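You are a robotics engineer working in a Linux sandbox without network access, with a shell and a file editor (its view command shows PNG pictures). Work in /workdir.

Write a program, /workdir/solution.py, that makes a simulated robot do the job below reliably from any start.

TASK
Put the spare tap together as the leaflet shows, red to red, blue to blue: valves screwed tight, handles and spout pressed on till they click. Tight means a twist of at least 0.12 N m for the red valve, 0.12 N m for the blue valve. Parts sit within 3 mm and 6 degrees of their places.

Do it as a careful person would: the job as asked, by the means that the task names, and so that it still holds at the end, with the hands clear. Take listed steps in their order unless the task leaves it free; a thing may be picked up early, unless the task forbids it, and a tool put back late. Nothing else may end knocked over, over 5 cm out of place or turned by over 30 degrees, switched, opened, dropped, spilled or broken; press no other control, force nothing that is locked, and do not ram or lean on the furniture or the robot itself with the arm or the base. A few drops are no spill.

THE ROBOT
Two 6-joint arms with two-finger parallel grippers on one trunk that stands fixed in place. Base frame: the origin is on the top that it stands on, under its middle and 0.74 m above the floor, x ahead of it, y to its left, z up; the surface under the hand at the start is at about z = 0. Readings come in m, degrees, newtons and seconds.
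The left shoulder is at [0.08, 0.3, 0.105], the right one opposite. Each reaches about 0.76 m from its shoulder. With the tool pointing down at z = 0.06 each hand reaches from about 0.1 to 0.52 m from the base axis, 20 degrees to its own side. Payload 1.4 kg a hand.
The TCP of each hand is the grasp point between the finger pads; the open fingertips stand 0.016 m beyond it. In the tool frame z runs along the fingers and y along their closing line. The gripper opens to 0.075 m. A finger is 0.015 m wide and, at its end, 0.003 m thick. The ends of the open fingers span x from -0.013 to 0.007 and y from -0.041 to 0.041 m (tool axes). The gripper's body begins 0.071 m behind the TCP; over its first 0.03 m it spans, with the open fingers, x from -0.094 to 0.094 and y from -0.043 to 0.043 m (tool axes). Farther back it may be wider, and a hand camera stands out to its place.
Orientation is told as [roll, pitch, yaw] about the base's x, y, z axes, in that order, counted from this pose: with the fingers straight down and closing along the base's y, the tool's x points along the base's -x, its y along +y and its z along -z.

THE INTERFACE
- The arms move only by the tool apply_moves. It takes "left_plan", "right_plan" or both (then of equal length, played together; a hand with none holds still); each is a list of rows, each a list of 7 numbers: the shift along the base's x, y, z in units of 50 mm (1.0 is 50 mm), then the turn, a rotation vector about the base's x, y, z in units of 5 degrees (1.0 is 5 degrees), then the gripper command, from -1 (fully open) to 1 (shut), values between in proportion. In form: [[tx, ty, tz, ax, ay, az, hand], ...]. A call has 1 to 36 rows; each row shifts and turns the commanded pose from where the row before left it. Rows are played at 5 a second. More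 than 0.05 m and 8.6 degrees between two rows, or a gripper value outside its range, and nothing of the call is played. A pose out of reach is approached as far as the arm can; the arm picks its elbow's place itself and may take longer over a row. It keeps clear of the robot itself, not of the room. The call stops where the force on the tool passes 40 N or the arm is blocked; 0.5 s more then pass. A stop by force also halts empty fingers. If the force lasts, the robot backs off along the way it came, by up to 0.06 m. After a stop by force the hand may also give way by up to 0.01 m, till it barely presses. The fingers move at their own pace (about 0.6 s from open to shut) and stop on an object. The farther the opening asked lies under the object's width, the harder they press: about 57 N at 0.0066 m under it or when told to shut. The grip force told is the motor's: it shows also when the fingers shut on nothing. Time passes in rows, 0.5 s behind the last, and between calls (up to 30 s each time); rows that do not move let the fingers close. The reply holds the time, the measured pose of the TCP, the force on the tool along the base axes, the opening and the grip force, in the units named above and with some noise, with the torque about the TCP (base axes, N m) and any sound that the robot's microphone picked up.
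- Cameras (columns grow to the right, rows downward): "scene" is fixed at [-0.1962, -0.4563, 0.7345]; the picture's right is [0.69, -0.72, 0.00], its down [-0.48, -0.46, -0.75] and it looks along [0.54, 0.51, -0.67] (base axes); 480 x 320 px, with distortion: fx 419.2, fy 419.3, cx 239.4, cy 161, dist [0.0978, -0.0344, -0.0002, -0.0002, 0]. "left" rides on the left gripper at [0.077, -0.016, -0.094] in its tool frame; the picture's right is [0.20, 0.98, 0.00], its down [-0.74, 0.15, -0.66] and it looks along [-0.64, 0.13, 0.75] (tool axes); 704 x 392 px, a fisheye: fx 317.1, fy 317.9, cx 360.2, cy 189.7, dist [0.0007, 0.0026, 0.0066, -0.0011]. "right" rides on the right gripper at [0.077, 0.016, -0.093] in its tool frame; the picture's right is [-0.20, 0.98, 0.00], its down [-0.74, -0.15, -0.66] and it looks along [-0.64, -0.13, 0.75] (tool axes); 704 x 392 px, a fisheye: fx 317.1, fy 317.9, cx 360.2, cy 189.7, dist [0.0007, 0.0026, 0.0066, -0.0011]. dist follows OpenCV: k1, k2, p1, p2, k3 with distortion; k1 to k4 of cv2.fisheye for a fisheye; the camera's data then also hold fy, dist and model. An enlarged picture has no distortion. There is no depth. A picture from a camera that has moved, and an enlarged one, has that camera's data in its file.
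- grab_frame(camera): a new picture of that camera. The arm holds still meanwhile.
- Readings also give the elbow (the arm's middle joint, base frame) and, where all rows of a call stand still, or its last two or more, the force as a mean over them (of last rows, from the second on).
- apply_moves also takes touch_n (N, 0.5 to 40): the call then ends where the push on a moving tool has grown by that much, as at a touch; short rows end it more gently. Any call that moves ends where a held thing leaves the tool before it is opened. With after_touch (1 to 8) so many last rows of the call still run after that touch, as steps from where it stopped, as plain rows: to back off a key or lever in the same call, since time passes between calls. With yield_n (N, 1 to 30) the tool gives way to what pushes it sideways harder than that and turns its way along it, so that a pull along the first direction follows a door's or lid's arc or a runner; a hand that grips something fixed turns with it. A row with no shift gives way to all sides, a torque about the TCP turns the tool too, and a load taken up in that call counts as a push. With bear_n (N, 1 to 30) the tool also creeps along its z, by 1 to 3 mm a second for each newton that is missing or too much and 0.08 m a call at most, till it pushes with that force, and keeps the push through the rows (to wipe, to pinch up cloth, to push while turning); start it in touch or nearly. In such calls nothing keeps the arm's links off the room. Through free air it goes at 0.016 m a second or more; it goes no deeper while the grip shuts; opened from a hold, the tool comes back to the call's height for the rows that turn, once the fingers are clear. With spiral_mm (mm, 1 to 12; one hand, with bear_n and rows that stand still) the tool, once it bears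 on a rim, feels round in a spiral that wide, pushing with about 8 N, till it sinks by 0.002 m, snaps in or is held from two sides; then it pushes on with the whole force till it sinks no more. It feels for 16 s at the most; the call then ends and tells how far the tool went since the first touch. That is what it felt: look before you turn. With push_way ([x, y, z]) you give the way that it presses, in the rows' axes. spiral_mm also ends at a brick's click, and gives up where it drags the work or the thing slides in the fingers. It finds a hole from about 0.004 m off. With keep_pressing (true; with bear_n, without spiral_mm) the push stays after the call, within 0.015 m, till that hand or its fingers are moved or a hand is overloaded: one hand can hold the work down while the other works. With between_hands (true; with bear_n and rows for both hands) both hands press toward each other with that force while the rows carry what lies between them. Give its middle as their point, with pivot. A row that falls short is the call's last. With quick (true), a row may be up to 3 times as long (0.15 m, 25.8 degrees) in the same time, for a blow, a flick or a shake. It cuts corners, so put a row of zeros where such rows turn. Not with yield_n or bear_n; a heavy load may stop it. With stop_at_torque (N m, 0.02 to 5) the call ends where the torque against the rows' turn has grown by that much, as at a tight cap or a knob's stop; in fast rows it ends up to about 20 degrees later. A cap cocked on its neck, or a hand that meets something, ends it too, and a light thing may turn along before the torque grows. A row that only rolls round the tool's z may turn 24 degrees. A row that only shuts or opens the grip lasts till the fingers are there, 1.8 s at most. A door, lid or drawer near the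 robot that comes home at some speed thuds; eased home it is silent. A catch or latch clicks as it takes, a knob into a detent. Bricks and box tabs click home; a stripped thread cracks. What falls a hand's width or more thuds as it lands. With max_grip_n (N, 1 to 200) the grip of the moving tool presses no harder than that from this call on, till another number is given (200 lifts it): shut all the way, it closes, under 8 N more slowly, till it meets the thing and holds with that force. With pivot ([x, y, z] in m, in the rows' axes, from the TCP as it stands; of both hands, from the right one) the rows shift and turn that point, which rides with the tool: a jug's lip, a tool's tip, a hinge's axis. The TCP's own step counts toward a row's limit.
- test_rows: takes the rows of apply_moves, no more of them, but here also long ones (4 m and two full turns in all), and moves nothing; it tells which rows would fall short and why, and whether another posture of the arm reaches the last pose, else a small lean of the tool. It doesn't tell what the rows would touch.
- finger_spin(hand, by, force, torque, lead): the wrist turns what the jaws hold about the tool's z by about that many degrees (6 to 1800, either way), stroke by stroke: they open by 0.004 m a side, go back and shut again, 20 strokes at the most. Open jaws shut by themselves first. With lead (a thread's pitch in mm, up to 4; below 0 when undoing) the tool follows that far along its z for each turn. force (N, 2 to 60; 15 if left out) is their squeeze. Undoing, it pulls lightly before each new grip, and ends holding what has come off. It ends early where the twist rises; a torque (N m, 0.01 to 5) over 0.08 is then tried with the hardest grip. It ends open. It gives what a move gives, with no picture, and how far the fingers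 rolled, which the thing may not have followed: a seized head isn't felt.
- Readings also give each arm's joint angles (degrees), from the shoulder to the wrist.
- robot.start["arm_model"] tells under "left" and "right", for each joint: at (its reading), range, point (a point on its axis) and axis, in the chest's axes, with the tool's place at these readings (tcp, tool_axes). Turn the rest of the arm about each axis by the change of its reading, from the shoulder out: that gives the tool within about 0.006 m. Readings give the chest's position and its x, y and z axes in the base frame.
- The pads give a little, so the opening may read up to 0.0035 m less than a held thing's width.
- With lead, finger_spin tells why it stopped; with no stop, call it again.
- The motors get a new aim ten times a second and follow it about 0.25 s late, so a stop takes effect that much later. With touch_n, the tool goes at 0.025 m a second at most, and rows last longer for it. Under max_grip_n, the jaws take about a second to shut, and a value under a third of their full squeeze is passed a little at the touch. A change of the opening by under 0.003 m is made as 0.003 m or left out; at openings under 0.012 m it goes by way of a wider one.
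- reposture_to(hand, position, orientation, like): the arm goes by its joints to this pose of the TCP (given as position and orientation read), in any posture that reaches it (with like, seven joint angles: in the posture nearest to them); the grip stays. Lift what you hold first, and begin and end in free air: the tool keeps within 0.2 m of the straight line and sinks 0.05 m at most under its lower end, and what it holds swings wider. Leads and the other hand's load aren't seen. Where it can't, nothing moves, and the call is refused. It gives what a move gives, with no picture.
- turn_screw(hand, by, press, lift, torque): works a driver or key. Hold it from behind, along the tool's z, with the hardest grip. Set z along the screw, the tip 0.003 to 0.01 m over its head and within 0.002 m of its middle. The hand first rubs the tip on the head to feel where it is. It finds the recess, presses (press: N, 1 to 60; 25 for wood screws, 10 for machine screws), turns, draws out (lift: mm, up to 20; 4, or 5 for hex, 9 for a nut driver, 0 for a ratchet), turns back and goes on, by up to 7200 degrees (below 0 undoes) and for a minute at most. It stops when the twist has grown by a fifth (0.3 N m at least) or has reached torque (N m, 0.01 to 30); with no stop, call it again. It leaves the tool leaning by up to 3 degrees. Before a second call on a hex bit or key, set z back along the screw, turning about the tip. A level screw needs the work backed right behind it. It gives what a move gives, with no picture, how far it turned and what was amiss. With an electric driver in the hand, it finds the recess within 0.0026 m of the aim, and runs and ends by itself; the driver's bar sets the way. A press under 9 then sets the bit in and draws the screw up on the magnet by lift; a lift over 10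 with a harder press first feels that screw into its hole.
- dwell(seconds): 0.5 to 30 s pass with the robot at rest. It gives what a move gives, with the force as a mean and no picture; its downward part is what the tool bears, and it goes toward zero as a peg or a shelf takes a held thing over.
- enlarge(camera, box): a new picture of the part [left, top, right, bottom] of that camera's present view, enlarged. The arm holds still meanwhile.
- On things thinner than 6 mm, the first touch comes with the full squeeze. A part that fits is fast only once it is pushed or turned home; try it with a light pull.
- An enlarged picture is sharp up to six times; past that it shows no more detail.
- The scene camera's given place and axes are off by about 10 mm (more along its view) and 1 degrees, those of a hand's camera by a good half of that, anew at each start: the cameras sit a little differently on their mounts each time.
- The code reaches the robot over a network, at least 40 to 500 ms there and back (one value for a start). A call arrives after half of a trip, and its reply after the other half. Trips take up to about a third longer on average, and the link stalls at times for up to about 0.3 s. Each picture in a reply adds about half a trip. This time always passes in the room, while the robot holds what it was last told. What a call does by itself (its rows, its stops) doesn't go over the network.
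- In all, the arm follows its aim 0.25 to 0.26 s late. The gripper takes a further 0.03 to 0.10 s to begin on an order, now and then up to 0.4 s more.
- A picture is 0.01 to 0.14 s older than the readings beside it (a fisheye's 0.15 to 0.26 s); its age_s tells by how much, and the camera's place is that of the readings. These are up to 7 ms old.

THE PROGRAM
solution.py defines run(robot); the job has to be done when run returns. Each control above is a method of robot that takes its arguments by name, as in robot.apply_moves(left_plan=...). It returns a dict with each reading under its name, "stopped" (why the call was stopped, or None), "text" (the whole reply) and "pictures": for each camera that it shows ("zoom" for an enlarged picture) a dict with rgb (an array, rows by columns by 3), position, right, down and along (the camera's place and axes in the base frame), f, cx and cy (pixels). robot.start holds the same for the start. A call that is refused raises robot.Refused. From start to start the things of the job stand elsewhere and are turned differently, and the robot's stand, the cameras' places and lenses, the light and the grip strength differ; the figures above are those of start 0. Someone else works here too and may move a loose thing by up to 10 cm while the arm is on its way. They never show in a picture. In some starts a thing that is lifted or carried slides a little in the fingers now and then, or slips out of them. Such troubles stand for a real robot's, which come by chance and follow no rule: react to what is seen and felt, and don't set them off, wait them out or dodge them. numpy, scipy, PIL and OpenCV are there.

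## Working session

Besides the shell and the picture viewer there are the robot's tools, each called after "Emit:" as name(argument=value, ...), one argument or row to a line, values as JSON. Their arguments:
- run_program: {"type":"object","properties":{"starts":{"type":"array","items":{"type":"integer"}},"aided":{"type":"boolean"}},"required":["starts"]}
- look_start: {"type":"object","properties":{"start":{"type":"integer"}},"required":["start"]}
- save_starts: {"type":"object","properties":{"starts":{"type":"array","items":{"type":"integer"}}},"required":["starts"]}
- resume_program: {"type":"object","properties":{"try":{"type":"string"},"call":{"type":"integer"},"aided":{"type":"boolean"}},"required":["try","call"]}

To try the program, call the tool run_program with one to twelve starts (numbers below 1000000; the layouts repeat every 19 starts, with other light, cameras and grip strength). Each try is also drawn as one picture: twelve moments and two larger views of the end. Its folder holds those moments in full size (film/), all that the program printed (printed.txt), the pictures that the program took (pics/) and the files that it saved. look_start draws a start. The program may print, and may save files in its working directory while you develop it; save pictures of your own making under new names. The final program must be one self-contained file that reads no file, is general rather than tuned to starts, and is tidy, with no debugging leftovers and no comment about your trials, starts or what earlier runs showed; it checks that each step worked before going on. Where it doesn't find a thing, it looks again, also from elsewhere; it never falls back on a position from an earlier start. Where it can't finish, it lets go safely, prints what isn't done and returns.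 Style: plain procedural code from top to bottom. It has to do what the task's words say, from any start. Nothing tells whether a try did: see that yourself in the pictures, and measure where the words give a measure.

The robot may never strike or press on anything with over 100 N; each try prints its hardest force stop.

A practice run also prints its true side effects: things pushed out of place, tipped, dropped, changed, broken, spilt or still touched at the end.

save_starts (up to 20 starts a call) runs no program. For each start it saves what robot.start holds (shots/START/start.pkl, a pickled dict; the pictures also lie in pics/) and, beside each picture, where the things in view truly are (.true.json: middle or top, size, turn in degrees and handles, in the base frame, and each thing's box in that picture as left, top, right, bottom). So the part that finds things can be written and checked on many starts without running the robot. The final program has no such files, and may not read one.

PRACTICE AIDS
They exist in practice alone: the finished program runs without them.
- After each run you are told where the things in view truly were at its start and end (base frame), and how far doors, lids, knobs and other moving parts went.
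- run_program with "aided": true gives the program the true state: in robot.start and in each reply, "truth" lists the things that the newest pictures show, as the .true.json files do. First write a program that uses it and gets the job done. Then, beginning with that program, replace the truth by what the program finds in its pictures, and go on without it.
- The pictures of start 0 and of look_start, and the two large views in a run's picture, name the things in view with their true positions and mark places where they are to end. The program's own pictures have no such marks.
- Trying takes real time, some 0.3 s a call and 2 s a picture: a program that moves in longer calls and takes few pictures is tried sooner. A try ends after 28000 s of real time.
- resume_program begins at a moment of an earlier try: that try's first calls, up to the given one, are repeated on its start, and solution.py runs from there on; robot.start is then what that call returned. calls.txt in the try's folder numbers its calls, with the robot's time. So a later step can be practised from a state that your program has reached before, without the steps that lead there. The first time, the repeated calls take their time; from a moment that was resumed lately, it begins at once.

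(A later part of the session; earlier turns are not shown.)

```bash
cd /workdir && wc -l src/*.py dev/*.py && cat dev/build.sh && cat dev/exp6.py && cat dev/hooks.py
```

```text
   139 src/a_geom.py
   113 src/b_models.py
    28 src/b_parts.py
   203 src/c_vision.py
   188 src/d_arm.py
   134 src/e_calib.py
   188 src/f_find.py
   309 src/g_plan.py
   210 src/h_act.py
   507 src/i_steps.py
    44 dev/base.py
  2080 dev/best_024.py
    28 dev/cam.py
     2 dev/env.py
    25 dev/exp1.py
    12 dev/exp2.py
    21 dev/exp3.py
    27 dev/exp4.py
    20 dev/exp5.py
    15 dev/exp6.py
     8 dev/exp7.py
    26 dev/exp8.py
    19 dev/exp9.py
   141 dev/fit.py
    46 dev/hooks.py
    17 dev/mini.py
    18 dev/mont.py
    56 dev/old_parts.py
     8 dev/run_survey.py
    14 dev/sheet.py
    10 dev/t1.py
    31 dev/t10.py
    20 dev/t11.py
     7 dev/t12.py
     9 dev/t13.py
    11 dev/t14.py
    20 dev/t15.py
    16 dev/t16.py
    18 dev/t17.py
    34 dev/t18.py
    16 dev/t19.py
    29 dev/t2.py
    24 dev/t20.py
    42 dev/t21.py
    25 dev/t22.py
    15 dev/t23.py
    22 dev/t24.py
    22 dev/t25.py
    18 dev/t26.py
    17 dev/t27.py
     8 dev/t28.py
    12 dev/t29.py
    17 dev/t3.py
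    12 dev/t30.py
    15 dev/t4.py
    36 dev/t5.py
    23 dev/t6.py
    12 dev/t7.py
    11 dev/t8.py
    26 dev/t9.py
    81 dev/util.py
  5305 total
#!/bin/bash
# build.sh exp.py [state.pkl]
cd /workdir; cat src/*.py $1 dev/hooks.py > solution.py
if [ -n "$2" ]; then python3 -c "
import base64,zlib,sys
print('BLOB=',repr(base64.b64encode(zlib.compress(open('$2','rb').read())).decode()))" >> solution.py; fi
python3 -c "import solution"


def run(robot):
    if 'BLOB' in globals():
        job,x=restore(robot,BLOB)
    else:
        job=new_job(robot); survey(job); job['done']=[]
        dbg({k:(T[:3,3]*1e3).round() for k,T in job['parts'].items()})
    for name in ORDER:
        if name not in job['done']:
            mark(job,name.replace(' ','_'))
            if not fit_part(job,name): print('NOT DONE',name); break
            job['done'].append(name)
    for h in HANDS: make_way(job,h)
    print('DONE',job['done'])
# ---- development hooks
import pickle,time,os
np.set_printoptions(precision=2,suppress=True,linewidth=200)
SC=np.array([1e3]*3+[1/DEG]*3); DEV={'n':0,'k':0,'cams':[],'t':0,'states':{}}
_call=call
def call(job,control,**a):
    DEV['job']=job
    r=_call(job,control,**a); DEV['n']+=1; DEV['t']=r.get('time',DEV['t']); DEV['last']=r
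    if r.get('truth'): DEV['truth']=r['truth']
    if control not in('grab_frame','enlarge'):
        txt=' '.join(l for l in r['text'].split('\n') if not l.startswith(('left_','right_','chest','time','left joints allow','right joints allow'))).replace('; the commanded pose is now the measured one','')
        if txt.strip() or 'bear_n' in a:
            h=a.get('hand') or ('left' if 'left_plan' in a else 'right')
            dbg('   #%d %s %s F %s gap %s | %s'%(DEV['n'],h,{k:v for k,v in a.items() if not k.endswith('_plan') and k!='push_way'},r.get(h+'_wrist_force'),r.get(h+'_finger_gap'),txt[:400]))
    return r
LOG=open('log.txt','w') if __name__!='solution' else None
_print=print
def dbg(*a):
    _print(*a,file=LOG,flush=True) if LOG else _print(*a)
def print(*a):
    _print('#%d'%DEV['n'],*a); LOG and dbg('!!',*a)
np.set_printoptions(legacy='1.25')
def model_name(m):
    return next((n for n in('TAP','VALVE','SHROUD','HANDLE','SPOUT','HOLDER') if globals()[n] is m),'other').lower()
def show(cam,model,T,quality,T0,axes):
    im=cam['rgb'][:,:,::-1].copy(); n=model_name(model)
    im=np.clip(im*(110/max(np.median(im),40))**.6,0,255).astype(np.uint8)
    X,D=edges_in(cam,model,T,4)
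    for u in project(cam,apply(T,X)): cv2.circle(im,(int(round(u[0])),int(round(u[1]))),0,(0,255,0),-1)
    DEV['k']+=1; cv2.imwrite('d%03d_%03d_%s.jpg'%(DEV['k'],DEV['n'],n),im,[cv2.IMWRITE_JPEG_QUALITY,93])
    dbg('   d%03d fit %s q=%.2f n=%d moved'%(DEV['k'],n,quality if np.ndim(quality)==0 else -1,len(X)),(untwist(inv(axes)@T@inv(T0)@axes)*SC).round(1))
    DEV['cams'].append(dict(name=n,k=DEV['k'],T=T,T0=T0,axes=axes,q=quality,cam={k:cam[k] for k in('rgb','f','c','fisheye','dist','hand','q','slack','gap','T','tool','cast','screen') if k in cam}))
def mark(job,tag,**extra):
    """saves the state so that resume_program can go on from here"""
    dbg('== mark',tag,'call',DEV['n'],'t',DEV['t'])
    pickle.dump(({k:v for k,v in job.items() if k!='robot'},extra,DEV['n']),open('state_%s.pkl'%tag,'wb'))
def restore(robot,blob):
    import base64,zlib
    job,extra,n=pickle.loads(zlib.decompress(base64.b64decode(blob))); job['robot']=robot; DEV['n']=n; note_readings(job,robot.start); DEV['job']=job
    return job,extra
def dev_save():
    job=DEV['job']; pickle.dump(({k:v for k,v in job.items() if k!='robot'},DEV['cams'][-150:]),open('dev.pkl','wb'))
_run=run
def run(robot):
    try: _run(robot)
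    finally: dev_save()
```

```bash
cd /workdir && cat src/i_steps.py
```

```text
# ---------------------------------------------------------------- measuring a part

COLOURED = {"valve": np.vstack([r * about(2, np.arange(0, 360, 20) * DEG)[..., 0] + [0, 0, z]
                                for r, z in ((0.0093, 0.0033), (0.005, 0), (0.0065, 0.0373))]),
            "handle": 0.004 * about(2, np.arange(0, 360, 30) * DEG)[..., 0] + [0, 0, 0.026]}


def has_its_colour(cam, name, T):
    """False where the coloured places of a part are in sight and have another colour."""
    kind = kind_of(name)
    if kind not in COLOURED:
        return True
    X = COLOURED[kind][in_sight(KINDS[kind]["model"], COLOURED[kind], apply(inv(T), cam["T"][:3, 3]))]
    uv = project(cam, apply(T, X))
    uv = uv[shows(cam, uv)]
    return len(uv) < 5 or sample(tint(cam, name.split()[0]), uv).mean() > 0.25


def match(job, cam, name, T, axes, spread, reach, rolls=(0,)):
    """The pose of a part that is near T in a picture, and the share of its edges that were found."""
    model, view = KINDS[kind_of(name)]["model"], screened(job, cam, name)
    sight = unit(axes[:3, 3] - cam["T"][:3, 3])
    tries = []
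    for depths in ((0, -4, 4), (-2, 2, -7, 7)):
        tries += [refit(view, model, T @ flat(0, 0, turn * DEG), axes, spread, reach, sight * depth * MM) for turn in rolls for depth in depths]
        fitted, quality, _ = max(tries, key=lambda found: found[1])
        if quality > 0.5 or quality < 0.2:
            break
    show(view, model, fitted, quality, T, axes)
    return fitted, quality * has_its_colour(cam, name, fitted)


def measure(job, cam, name, T, axes, spread, reach):
    """The pose of a part that is near T, from a picture and an enlargement of it, or None if it isn't there."""
    kind = kind_of(name)
    fitted, quality = match(job, cam, name, T, axes, spread, reach, KINDS[kind]["rolls"])
    if quality < SURE:
        return None
    zoom = look_closer(job, cam, KINDS[kind]["model"], fitted)
    fitted, quality = match(job, zoom, name, fitted, fitted @ inv(T) @ axes, np.array(spread) * 0.6, 16)
    if quality < SURE:
        return None
    if kind in ("valve", "shroud"):
        return frame(fitted[:3, 3], swing(T[:3, 2], fitted[:3, 2]) @ T[:3, :3])
    return fitted


SURE = 0.33
LEEWAY = {"valve": (3, 4, 4, 8, 4, 12), "shroud": (4, 4, 3, 1, 1, 8), "handle": (4, 4, 3, 1, 1, 8), "spout": (4, 4, 3, 1.5, 1.5, 8)}


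def measure_loose(job, cam, name, T, unsure=1.0):
    """Notes where a part is if it is near T, and tells whether it is."""
    kind = kind_of(name)
    T = measure(job, cam, name, T, T @ MIDDLES[kind], np.array(LEEWAY[kind]) * unsure, 24)
    if T is not None:
        job["parts"][name] = T
    return T is not None


def measure_held(job, arm, cam):
    name, T = arm["load"], cam["tool"] @ arm["held"]
    y, z = cam["tool"][:3, 1], T[:3, 2]
    x = unit(np.cross(y, z)) if abs(y @ z) < 0.7 else T[:3, 0]
    axes = frame(cam["tool"][:3, 3], np.c_[x, np.cross(z, x), z])
    if kind_of(name) == "handle":
        T = frame(T[:3, 3], axes[:3, :3] @ about(2, -45 * DEG))
    T = measure(job, cam, name, T, axes, (4, 1.5, 4, 2, 8, 12), 24) if arm["gap"] > 0.003 else None
    if T is None:
        raise Trouble(f"the {name} isn't in the hand as it should be")
    arm["held"] = inv(cam["tool"]) @ T


# ---------------------------------------------------------------- keeping track of the parts

SURVEY = ((6, -12, 100, 79, -42, -77), (-5, -14, 90, 72, 45, 105), (22, -30, 100, 80, 35, 110), (-20, -35, 98, 82, 35, 108), PARKED)


def survey(job):
    """Lifts both hands, looks the table over, and finds the tap and everything round it."""
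    arms, cams = job["arms"].values(), []
    starts = {arm["hand"]: forward(arm["hand"], arm["q"]) for arm in arms}
    lifted = {hand: np.array([raised(T, 0.02), frame(T[:3, 3] * [1, 1, 0] + [-0.01, 0, 0.27], about(1, -33 * DEG) @ DOWN)])
              for hand, T in starts.items()}
    play(job, {hand: inverse(hand, T) for hand, T in lifted.items()})
    cams = look_round(job, SURVEY)
    for arm in arms:
        arm["mount"] = camera_mount(arm["hand"], [{**cam, "T": arm["mount"], "hidden": cam["blind"]} for cam in cams if cam["hand"] == arm["hand"]])
    find_tap(job, [aim_camera(job, cam) for cam in cams])
    job["things"]["leaflet"] = find_leaflet(cams)
    for cam in cams:
        mark_taken(job, cam)
    note_holder(job, cams)
    kit = find_board(job, cams, FILTER_BLOCK)
    if kit is not None:
        job["things"]["kit"] = flat(*kit[:2, 3], wrap(yaw_of(kit), np.pi))
    for kind in FINDERS:
        for found in agreed(job, cams, kind):
            names = [f"{colour} {kind}" for colour in COLOURS if found["colour"] in (colour, None)]
            names = [name for name in names if name not in job["parts"]]
            if names:
                job["parts"][names[0]] = found["T"]


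def look_round(job, postures):
    """Pictures of both hands' cameras from postures high over the table."""
    arms, cams = job["arms"].values(), []
    for posture in postures:
        play(job, {arm["hand"]: between(arm["q"], mirrored(arm["hand"], posture), 2 * DEG)[1:] for arm in arms}, rest=1)
        cams += [look(job, arm) for arm in arms]
    return cams


def note_holder(job, cams):
    """Finds the holder anew, and the spout in it."""
    before = job["things"].pop("holder", None)
    holder = find_board(job, cams, HOLDER)
    if holder is not None and "spout" not in job["on_tap"]:
        job["parts"]["spout"] = find_spout(cams, holder)[0]
    if holder is not None or before is not None:
        job["things"]["holder"] = before if holder is None else holder


def leads(job, cams, name):
    """Poses at which the pictures suggest that a part may be, the likeliest first."""
    kind = kind_of(name)
    if kind == "spout":
        note_holder(job, cams)
        return [job["parts"][name]] if name in job["parts"] else []
    others = [T for other, T in job["parts"].items() if other != name and kind_of(other) == kind]
    return [found["T"] for found in agreed(job, cams, kind)
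            if found["colour"] in (name.split()[0], None) and all(apart(found["T"], T) > 0.025 for T in others)][:3]


def plainly_in_view(job, cam, name, model, T):
    return apart(cam["T"], T) < 0.35 and len(edges_in(screened(job, cam, name), model, T)[0]) > 0.8 * len(
        edges_in({**cam, "hidden": np.zeros_like(cam["hidden"])}, model, T)[0]) and in_view(cam, model, T) > 0.6


def check_neighbours(job, cam, but):
    """Follows the holder and the other loose parts in a picture, which may have been moved."""
    holder = job["things"].get("holder")
    if holder is not None and plainly_in_view(job, cam, "holder", HOLDER, holder):
        T, quality, _ = refit(screened(job, cam, "holder"), HOLDER, holder, holder, (6, 6, 3, 1, 1, 3), 20)
        show(screened(job, cam, "holder"), HOLDER, T, quality, holder, holder)
        if quality < 0.45:
            note_holder(job, [cam])
        else:
            job["things"]["holder"] = on_table(T)
    for name, T in list(job["parts"].items()):
        kind = kind_of(name)
        if name != but and name not in job["on_tap"] and plainly_in_view(job, cam, name, KINDS[kind]["model"], T):
            for lead in lazily(T, lambda: leads(job, [cam], name)):
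                fitted, quality = match(job, cam, name, lead, lead @ MIDDLES[kind], LEEWAY[kind], 16)
                if quality > SURE:
                    job["parts"][name] = shifted(lead, ((fitted - lead) @ MIDDLES[kind])[:3, 3] * [1, 1, 0]) if kind != "spout" else fitted
                    break


def lazily(first, rest):
    yield first
    yield from rest()


def hover(job, point, distance, unlike=()):
    """A picture of a point from close by, taken by the hand that sees it better."""
    views = {hand: viewpoint(job, job["arms"][hand], point, distance, unlike) for hand in HANDS}
    hand = max(HANDS, key=lambda hand: views[hand][1])
    if views[hand][1] < -4:
        raise Trouble("no camera gets near enough")
    arm = make_way(job, hand)
    arm["opening"] = OPEN
    travel(job, arm, views[hand][0])
    cam = look(job, arm)
    sight_tap(job, cam)
    return cam


def locate(job, name):
    """Finds a part from close by: where it was last seen, near there, or wherever a new survey shows it."""
    kind = kind_of(name)
    distance = 0.28 if kind == "spout" else 0.2
    places, rounds = [job["parts"][name]] if name in job["parts"] else [], [SURVEY, OUTSKIRTS]
    for _ in range(8):
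        while rounds and not places:
            for hand in HANDS:
                make_way(job, hand)
            places = leads(job, look_round(job, rounds.pop(0)), name)
        if not places:
            break
        T = places.pop(0)
        cam = hover(job, (T @ MIDDLES[kind])[:3, 3], distance)
        for lead in lazily(T, lambda: leads(job, [cam], name)):
            if apart(lead @ MIDDLES[kind], T @ MIDDLES[kind]) > 0.06:
                places.append(lead)
            elif measure_loose(job, cam, name, lead, 1.5):
                check_neighbours(job, cam, name)
                return
    raise Trouble(f"the {name} is nowhere to be seen")


OUTSKIRTS = ((-57, -9, 80, 62, 17, 115), (-110, -40, 112, 82, 45, 90), PARKED)


# ---------------------------------------------------------------- taking a part and putting it down

def grip(job, name, plan):
    """Comes up to a part, looking at it on the way, and shuts the fingers on it."""
    arm = make_way(job, plan["hand"])
    grasp = inv(job["parts"][name]) @ plan["start"] @ plan["tool"]
    set_opening(job, arm, plan["opening"])
    travel(job, arm, motor_posture(arm, backed(job["parts"][name] @ grasp, STAND_OFF)))
    for distance in (0.018, 0.0):
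        if not measure_loose(job, look(job, arm), name, job["parts"][name]):
            raise Trouble(f"the {name} isn't where it was")
        settle_at(job, arm, backed(job["parts"][name] @ grasp, distance))
    set_opening(job, arm, 0.0, max_grip_n=200)
    dbg("gap", arm["gap"], plan["width"], arm["force"])
    if abs(arm["gap"] - plan["width"]) > 0.0065:
        set_opening(job, arm, plan["opening"])
        glide(job, arm, backed(tool_of(arm), STAND_OFF))
        raise Trouble(f"the fingers missed the {name}")
    arm.update(load=name, held=inv(plan["tool"]))
    return arm


def lift(job, arm, height):
    glide(job, arm, raised(tool_of(arm), height), 0.3, 2)
    measure_held(job, arm, look(job, arm))


def holder_rise(job, cam, hole, height):
    """How far the holder has come up with the spout, which is lifted out of its hole by that height."""
    view, body = screened(job, cam, "holder"), frame([0.07, 0, -0.027])
    fits = [refit(view, HOLDER, T @ body, T, (3, 3, 3, 2, 2, 5), 12)
            for T in (hole @ frame([0, 0, rise], about(1, rise / 0.17)) for rise in np.linspace(0, height, 4))]
    dbg("holder rise", [(round(f[1], 2), round((f[0] @ inv(body))[2, 3] / MM - 27)) for f in fits])
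    rises = [((T @ inv(body))[2, 3] - 0.027, quality) for T, quality, _ in fits]
    return max(rises, key=lambda pair: pair[1] + 0.08 * (pair[0] < 0.008))[0]


def draw_out(job, arm):
    """Eases the spout out of its hole, leaning toward the holder's far end: else the holder jams on the spigot and comes along."""
    measure_held(job, arm, look(job, arm))
    spout = tool_of(arm) @ arm["held"]
    along = np.arctan2(*(job["things"]["holder"] - spout)[1::-1, 3])
    hole = flat(*apply(spout, [0, 0, -0.008])[:2], along, 0.027)
    upright = frame([0, 0, 0.008]) @ inv(hole) @ flat(*hole[:2, 3], yaw_of(spout), spout[2, 3]) @ inv(arm["held"])
    height = 0.0
    for sideways in (0, 2, -2, 3.5, -3.5, 0):
        leaning_tool = hole @ frame([0, 0, -0.008], about(0, sideways * DEG) @ about(1, 2.5 * DEG)) @ upright
        rise = 0.0
        while rise < 0.008:
            if height > 0.03:
                return
            for step in np.arange(0, 0.0181, 0.003):
                glide(job, arm, raised(leaning_tool, height + step), 0.2, 2)
            height += step
            rise = holder_rise(job, look(job, arm), hole, height)
        height = max(height - rise, 0)
        glide(job, arm, raised(leaning_tool, height), 0.2, 2)
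    let_go(job, arm, spout)
    raise Trouble("the spout sticks in its holder")


def let_go(job, arm, pose):
    job["parts"][arm["load"]], arm["load"] = pose, None
    set_opening(job, arm, arm["gap"] + 0.016)
    glide(job, arm, backed(tool_of(arm), 0.035), 0.3, 2)


def put_down(job, arm, pose):
    spigot = 0.023 * (arm["load"] == "spout")
    travel(job, arm, motor_posture(arm, raised(pose, 0.035) @ inv(arm["held"])))
    measure_held(job, arm, look(job, arm))
    settle_at(job, arm, raised(pose, spigot + 0.007) @ inv(arm["held"]), 0.002)
    press(job, arm, 2, 16 if spigot else 9)
    if spigot and height_over(arm, pose) > 0.012:
        press(job, arm, 4, 10, spiral_mm=6)
    dbg("put down", untwist(inv(pose) @ tool_of(arm) @ arm["held"]) * SC)
    let_go(job, arm, pose)


def turn_in_holder(job, arm, pose):
    spout = tool_of(arm) @ arm["held"]
    turned = spout @ flat(0, 0, np.linspace(0, wrap(yaw_of(pose) - yaw_of(spout)), 30))
    follow(job, arm, turned @ inv(arm["held"]), 0.5, 1)
    let_go(job, arm, turned[-1])


# ---------------------------------------------------------------- putting a part on the tap

def tap_in(job, cam):
    tap = sight_tap(job, cam)
    if tap is None:
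        raise Trouble("the tap can't be made out")
    return tap


def line_up(job, arm, place, height):
    """Brings the held part to a height over its place on the tap, and gives that place as the hand's camera sees it."""
    for _ in range(6):
        cam = look(job, arm)
        seen = tap_in(job, cam) @ place
        measure_held(job, arm, cam)
        miss = untwist(inv(raised(seen, height)) @ tool_of(arm) @ arm["held"])
        dbg("miss", miss * SC)
        if norm(miss[:2]) < 0.0009 and abs(miss[2]) < 0.002 and norm(miss[3:]) < 2 * DEG:
            return seen
        if norm(miss[:2]) > 0.003 and miss[2] < 0.004:
            settle_at(job, arm, raised(seen, height + 0.006) @ inv(arm["held"]), 0.002)
        settle_at(job, arm, raised(seen, height) @ inv(arm["held"]))
    if norm(miss[:2]) > 0.002 or norm(miss[3:]) > 4 * DEG:
        raise Trouble(f"the {arm['load']} can't be lined up with its place")
    return seen


def height_over(arm, place):
    dbg("   at", untwist(inv(place) @ tool_of(arm) @ arm["held"]) * SC)
    return (inv(place) @ tool_of(arm) @ arm["held"])[2, 3]


def clicks(job, arm):
    """Pushes straight down harder and harder till the held part is heard to click home, then eases off."""
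    pushed, heard = 0, False
    while not heard and pushed < 40 and arm["force"][2] < 27:
        reply = bear_down(job, arm, 3)
        dbg("   push", pushed + 3, arm["force"], reply[arm["hand"] + "_torque"])
        pushed = 0 if reply["stopped"] else pushed + 3
        heard = any(sound in line for line in reply["text"].splitlines() if "heard" in line for sound in ("snap", "click"))
        if reply["stopped"]:
            break
    bear_down(job, arm, -pushed)
    dbg("   eased", arm["force"])
    return heard


def sinks(job, arm, seen):
    """Lets the held part down onto its place, feeling for the way in if need be, and tells whether it has gone in."""
    rim = KINDS[kind_of(arm["load"])]["mouths"][-1] - 0.005
    press(job, arm, 4, 16)
    if height_over(arm, seen) > rim:
        press(job, arm, 8, 10, spiral_mm=4)
    if arm["gap"] < 0.003:
        raise Trouble(f"the {arm['load']} has slipped from the fingers")
    return height_over(arm, seen) < rim


def finish_seating(job, arm, place):
    name = arm["load"]
    if kind_of(name) in ("handle", "spout"):
        cam = look(job, arm)
        seen = tap_in(job, cam) @ place
        measure_held(job, arm, cam)
        T = tool_of(arm) @ arm["held"]
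        dbg("   sunk", untwist(inv(seen) @ T) * SC)
        glide(job, arm, T @ flat(0, 0, -yaw_of(inv(seen) @ T)) @ inv(arm["held"]), 0.3, 2)
        if clicks(job, arm):
            job["clicked"].add(name)
    job["on_tap"].add(name)
    let_go(job, arm, raised(job["tap"] @ place, THREAD * (kind_of(name) == "valve")))


def put_on(job, arm):
    name = arm["load"]
    kind = kind_of(name)
    for _ in range(3):
        seats = seat(job["tap"], name) @ KINDS[kind]["seat_turns"]
        pose = handiest(arm, seats, seat_ease(arm, kind, as_held(arm), seats, obstacles(job, arm["hand"], name))[:, 0])
        place = inv(job["tap"]) @ pose
        travel(job, arm, motor_posture(arm, raised(pose, KINDS[kind]["way_in"] + 0.004) @ inv(arm["held"])))
        for mouth in KINDS[kind]["mouths"]:
            seen = line_up(job, arm, place, mouth + 0.0035)
        mark(job, "lined_" + name.replace(" ", "_"), hand=arm["hand"], seen=seen, place=place)
        if sinks(job, arm, seen):
            return finish_seating(job, arm, place)
        lift(job, arm, KINDS[kind]["way_in"] + 0.004 - height_over(arm, seen))
    raise Trouble(f"the {name} doesn't go onto its place")


def off_its_seat(job, cam, name):
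    """How far a part on the tap is from its seat: shift and turn in the seat's axes."""
    tap, seats = tap_in(job, cam), seat(job["tap"], name) @ KINDS[kind_of(name)]["seat_turns"]
    place = tap @ inv(job["tap"]) @ min(seats, key=lambda T: abs(yaw_of(inv(T) @ job["parts"][name])))
    for height in (0, 0.008):
        T = measure(job, cam, name, raised(place, height), raised(place, height), (2, 2, 4, 2, 2, 12), 12)
        if T is not None:
            dbg("seat", name, untwist(inv(place) @ T) * SC)
            job["parts"][name] = job["tap"] @ inv(tap) @ T
            return untwist(inv(place) @ T)
    job["on_tap"].discard(name)
    raise Trouble(f"the {name} isn't on the tap")


TIGHT = 0.35


def screw_tight(job, name):
    """Turns a valve down stroke by stroke with a light grip, then with a hard one till the wrist bears the twist."""
    plan = plan_strokes(job, name)
    dbg({k: v for k, v in plan.items() if k != "tool"}, plan["tool"][:3, 2])
    arm = make_way(job, plan["hand"])
    tap, left, twist_borne = job["tap"], THREAD, 0.0

    def tool(turn, height):
        return seat(tap, name) @ flat(0, 0, -np.asarray(turn), height) @ plan["tool"]

    def turned():
        return wrap(-yaw_of(inv(seat(tap, name)) @ tool_of(arm) @ inv(plan["tool"])) - 1.0) + 1.0

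    def roll(to, sink, pace, **options):
        return follow(job, arm, tool(np.linspace(turned(), to, 40), np.linspace(left, left - sink, 40)), pace, **options)

    set_opening(job, arm, 0.05)
    travel(job, arm, motor_posture(arm, tool(0, left) @ frame(plan["way"])))
    for _ in range(2):
        cam = look(job, arm)
        tap = tap_in(job, cam)
        settle_at(job, arm, tool(0, left), 0.001)
    for _ in range(int(1.7 * THREAD / PITCH * 2 * np.pi / plan["span"])):
        set_opening(job, arm, 0.0, max_grip_n=18)
        if not 0.018 < arm["gap"] < 0.03:
            break
        reply = roll(plan["span"], 0.001, 1.0, stop_at_torque=0.12)
        left = max(left - PITCH * turned() / (2 * np.pi), 0)
        dbg("stroke", arm["gap"], round(turned() / DEG), round(left / MM, 1), arm["force"])
        if reply["stopped"]:
            set_opening(job, arm, 0.0, max_grip_n=200)
            while twist_borne < TIGHT and turned() < plan["span"] + SPARE_TURN - 5 * DEG:
                twist_borne = roll(turned() + 3 * DEG, 0, 0.5, rest=2)[arm["hand"] + "_torque"][2]
                dbg("twist", twist_borne, arm["gap"], round(turned() / DEG), arm["force"])
        set_opening(job, arm, 0.04)
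        roll(0, 0, 1.0)
        if twist_borne >= TIGHT:
            break
        settle_at(job, arm, tool(0, left), 0.0015)
    set_opening(job, arm, 0.05)
    glide(job, arm, tool(0, THREAD) @ frame(plan["way"]), 0.3, 2)
    off = off_its_seat(job, look(job, arm), name)
    job["parts"][name] = seat(job["tap"], name)
    if twist_borne < TIGHT or off[2] > 0.0025:
        raise Trouble(f"the {name} isn't tight yet")


def sits_right(job, name):
    kind = kind_of(name)
    cam = hover(job, (job["parts"][name] @ MIDDLES[kind])[:3, 3], 0.28 if kind == "spout" else 0.18)
    off = off_its_seat(job, cam, name)
    return (kind == "shroud" or name in job["clicked"]) and (np.abs(off) < np.r_[0.005, 0.005, 0.003, [4.5 * DEG] * 3]).all()


# ---------------------------------------------------------------- the job

def free_hands(job):
    """After trouble: puts down what a hand still holds, and opens the fingers."""
    for arm in job["arms"].values():
        if arm["load"] is not None and arm["gap"] < 0.003:
            name, arm["load"] = arm["load"], None
            job["parts"][name] = shifted(job["parts"][name], (tool_of(arm) - job["parts"][name])[:3, 3] * [1, 1, 0])
        if arm["load"] is not None:
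            spots = free_spots(job, arm["load"])
            put_down(job, arm, handiest(arm, spots, pick_ease(arm, as_held(arm), spots, obstacles(job, arm["hand"], arm["load"]))[:, 0]))


def bring(job, name):
    """Brings a part onto the tap, by way of other spots if it has to."""
    for _ in range(3):
        locate(job, name)
        plan = plan_transfer(job, name)
        dbg(name, {k: v for k, v in plan.items() if np.ndim(v) == 0}, plan["tool"][2, :3], plan["end"][:3, 3])
        arm = grip(job, name, plan)
        if name == "spout" and not plan["to_seat"]:
            turn_in_holder(job, arm, plan["end"])
            continue
        if name == "spout" and job["parts"][name][2, 3] < 0.05:
            draw_out(job, arm)
        lift(job, arm, KINDS[kind_of(name)]["way_in"] if job["parts"][name][2, 3] > 0.05 else LIFT * (name != "spout"))
        if plan["to_seat"]:
            return put_on(job, arm)
        put_down(job, arm, plan["end"])
    raise Trouble(f"no spot suits the {name}")


def fit_part(job, name):
    """Tries till a part is on the tap as it should be, and tells whether it is."""
    for _ in range(8):
        try:
            free_hands(job)
            if name not in job["on_tap"]:
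                bring(job, name)
            mark(job, "on_" + name.replace(" ", "_"))
            if kind_of(name) == "valve":
                screw_tight(job, name)
                return True
            if sits_right(job, name):
                return True
            job["on_tap"].discard(name)
            job["clicked"].discard(name)
            print(f"{name}: it doesn't sit right yet")
        except Trouble as trouble:
            print(f"{name}: {trouble}")
    return False


ORDER = [f"{colour} {kind}" for kind in ("valve", "shroud", "handle") for colour in COLOURS] + ["spout"]
```

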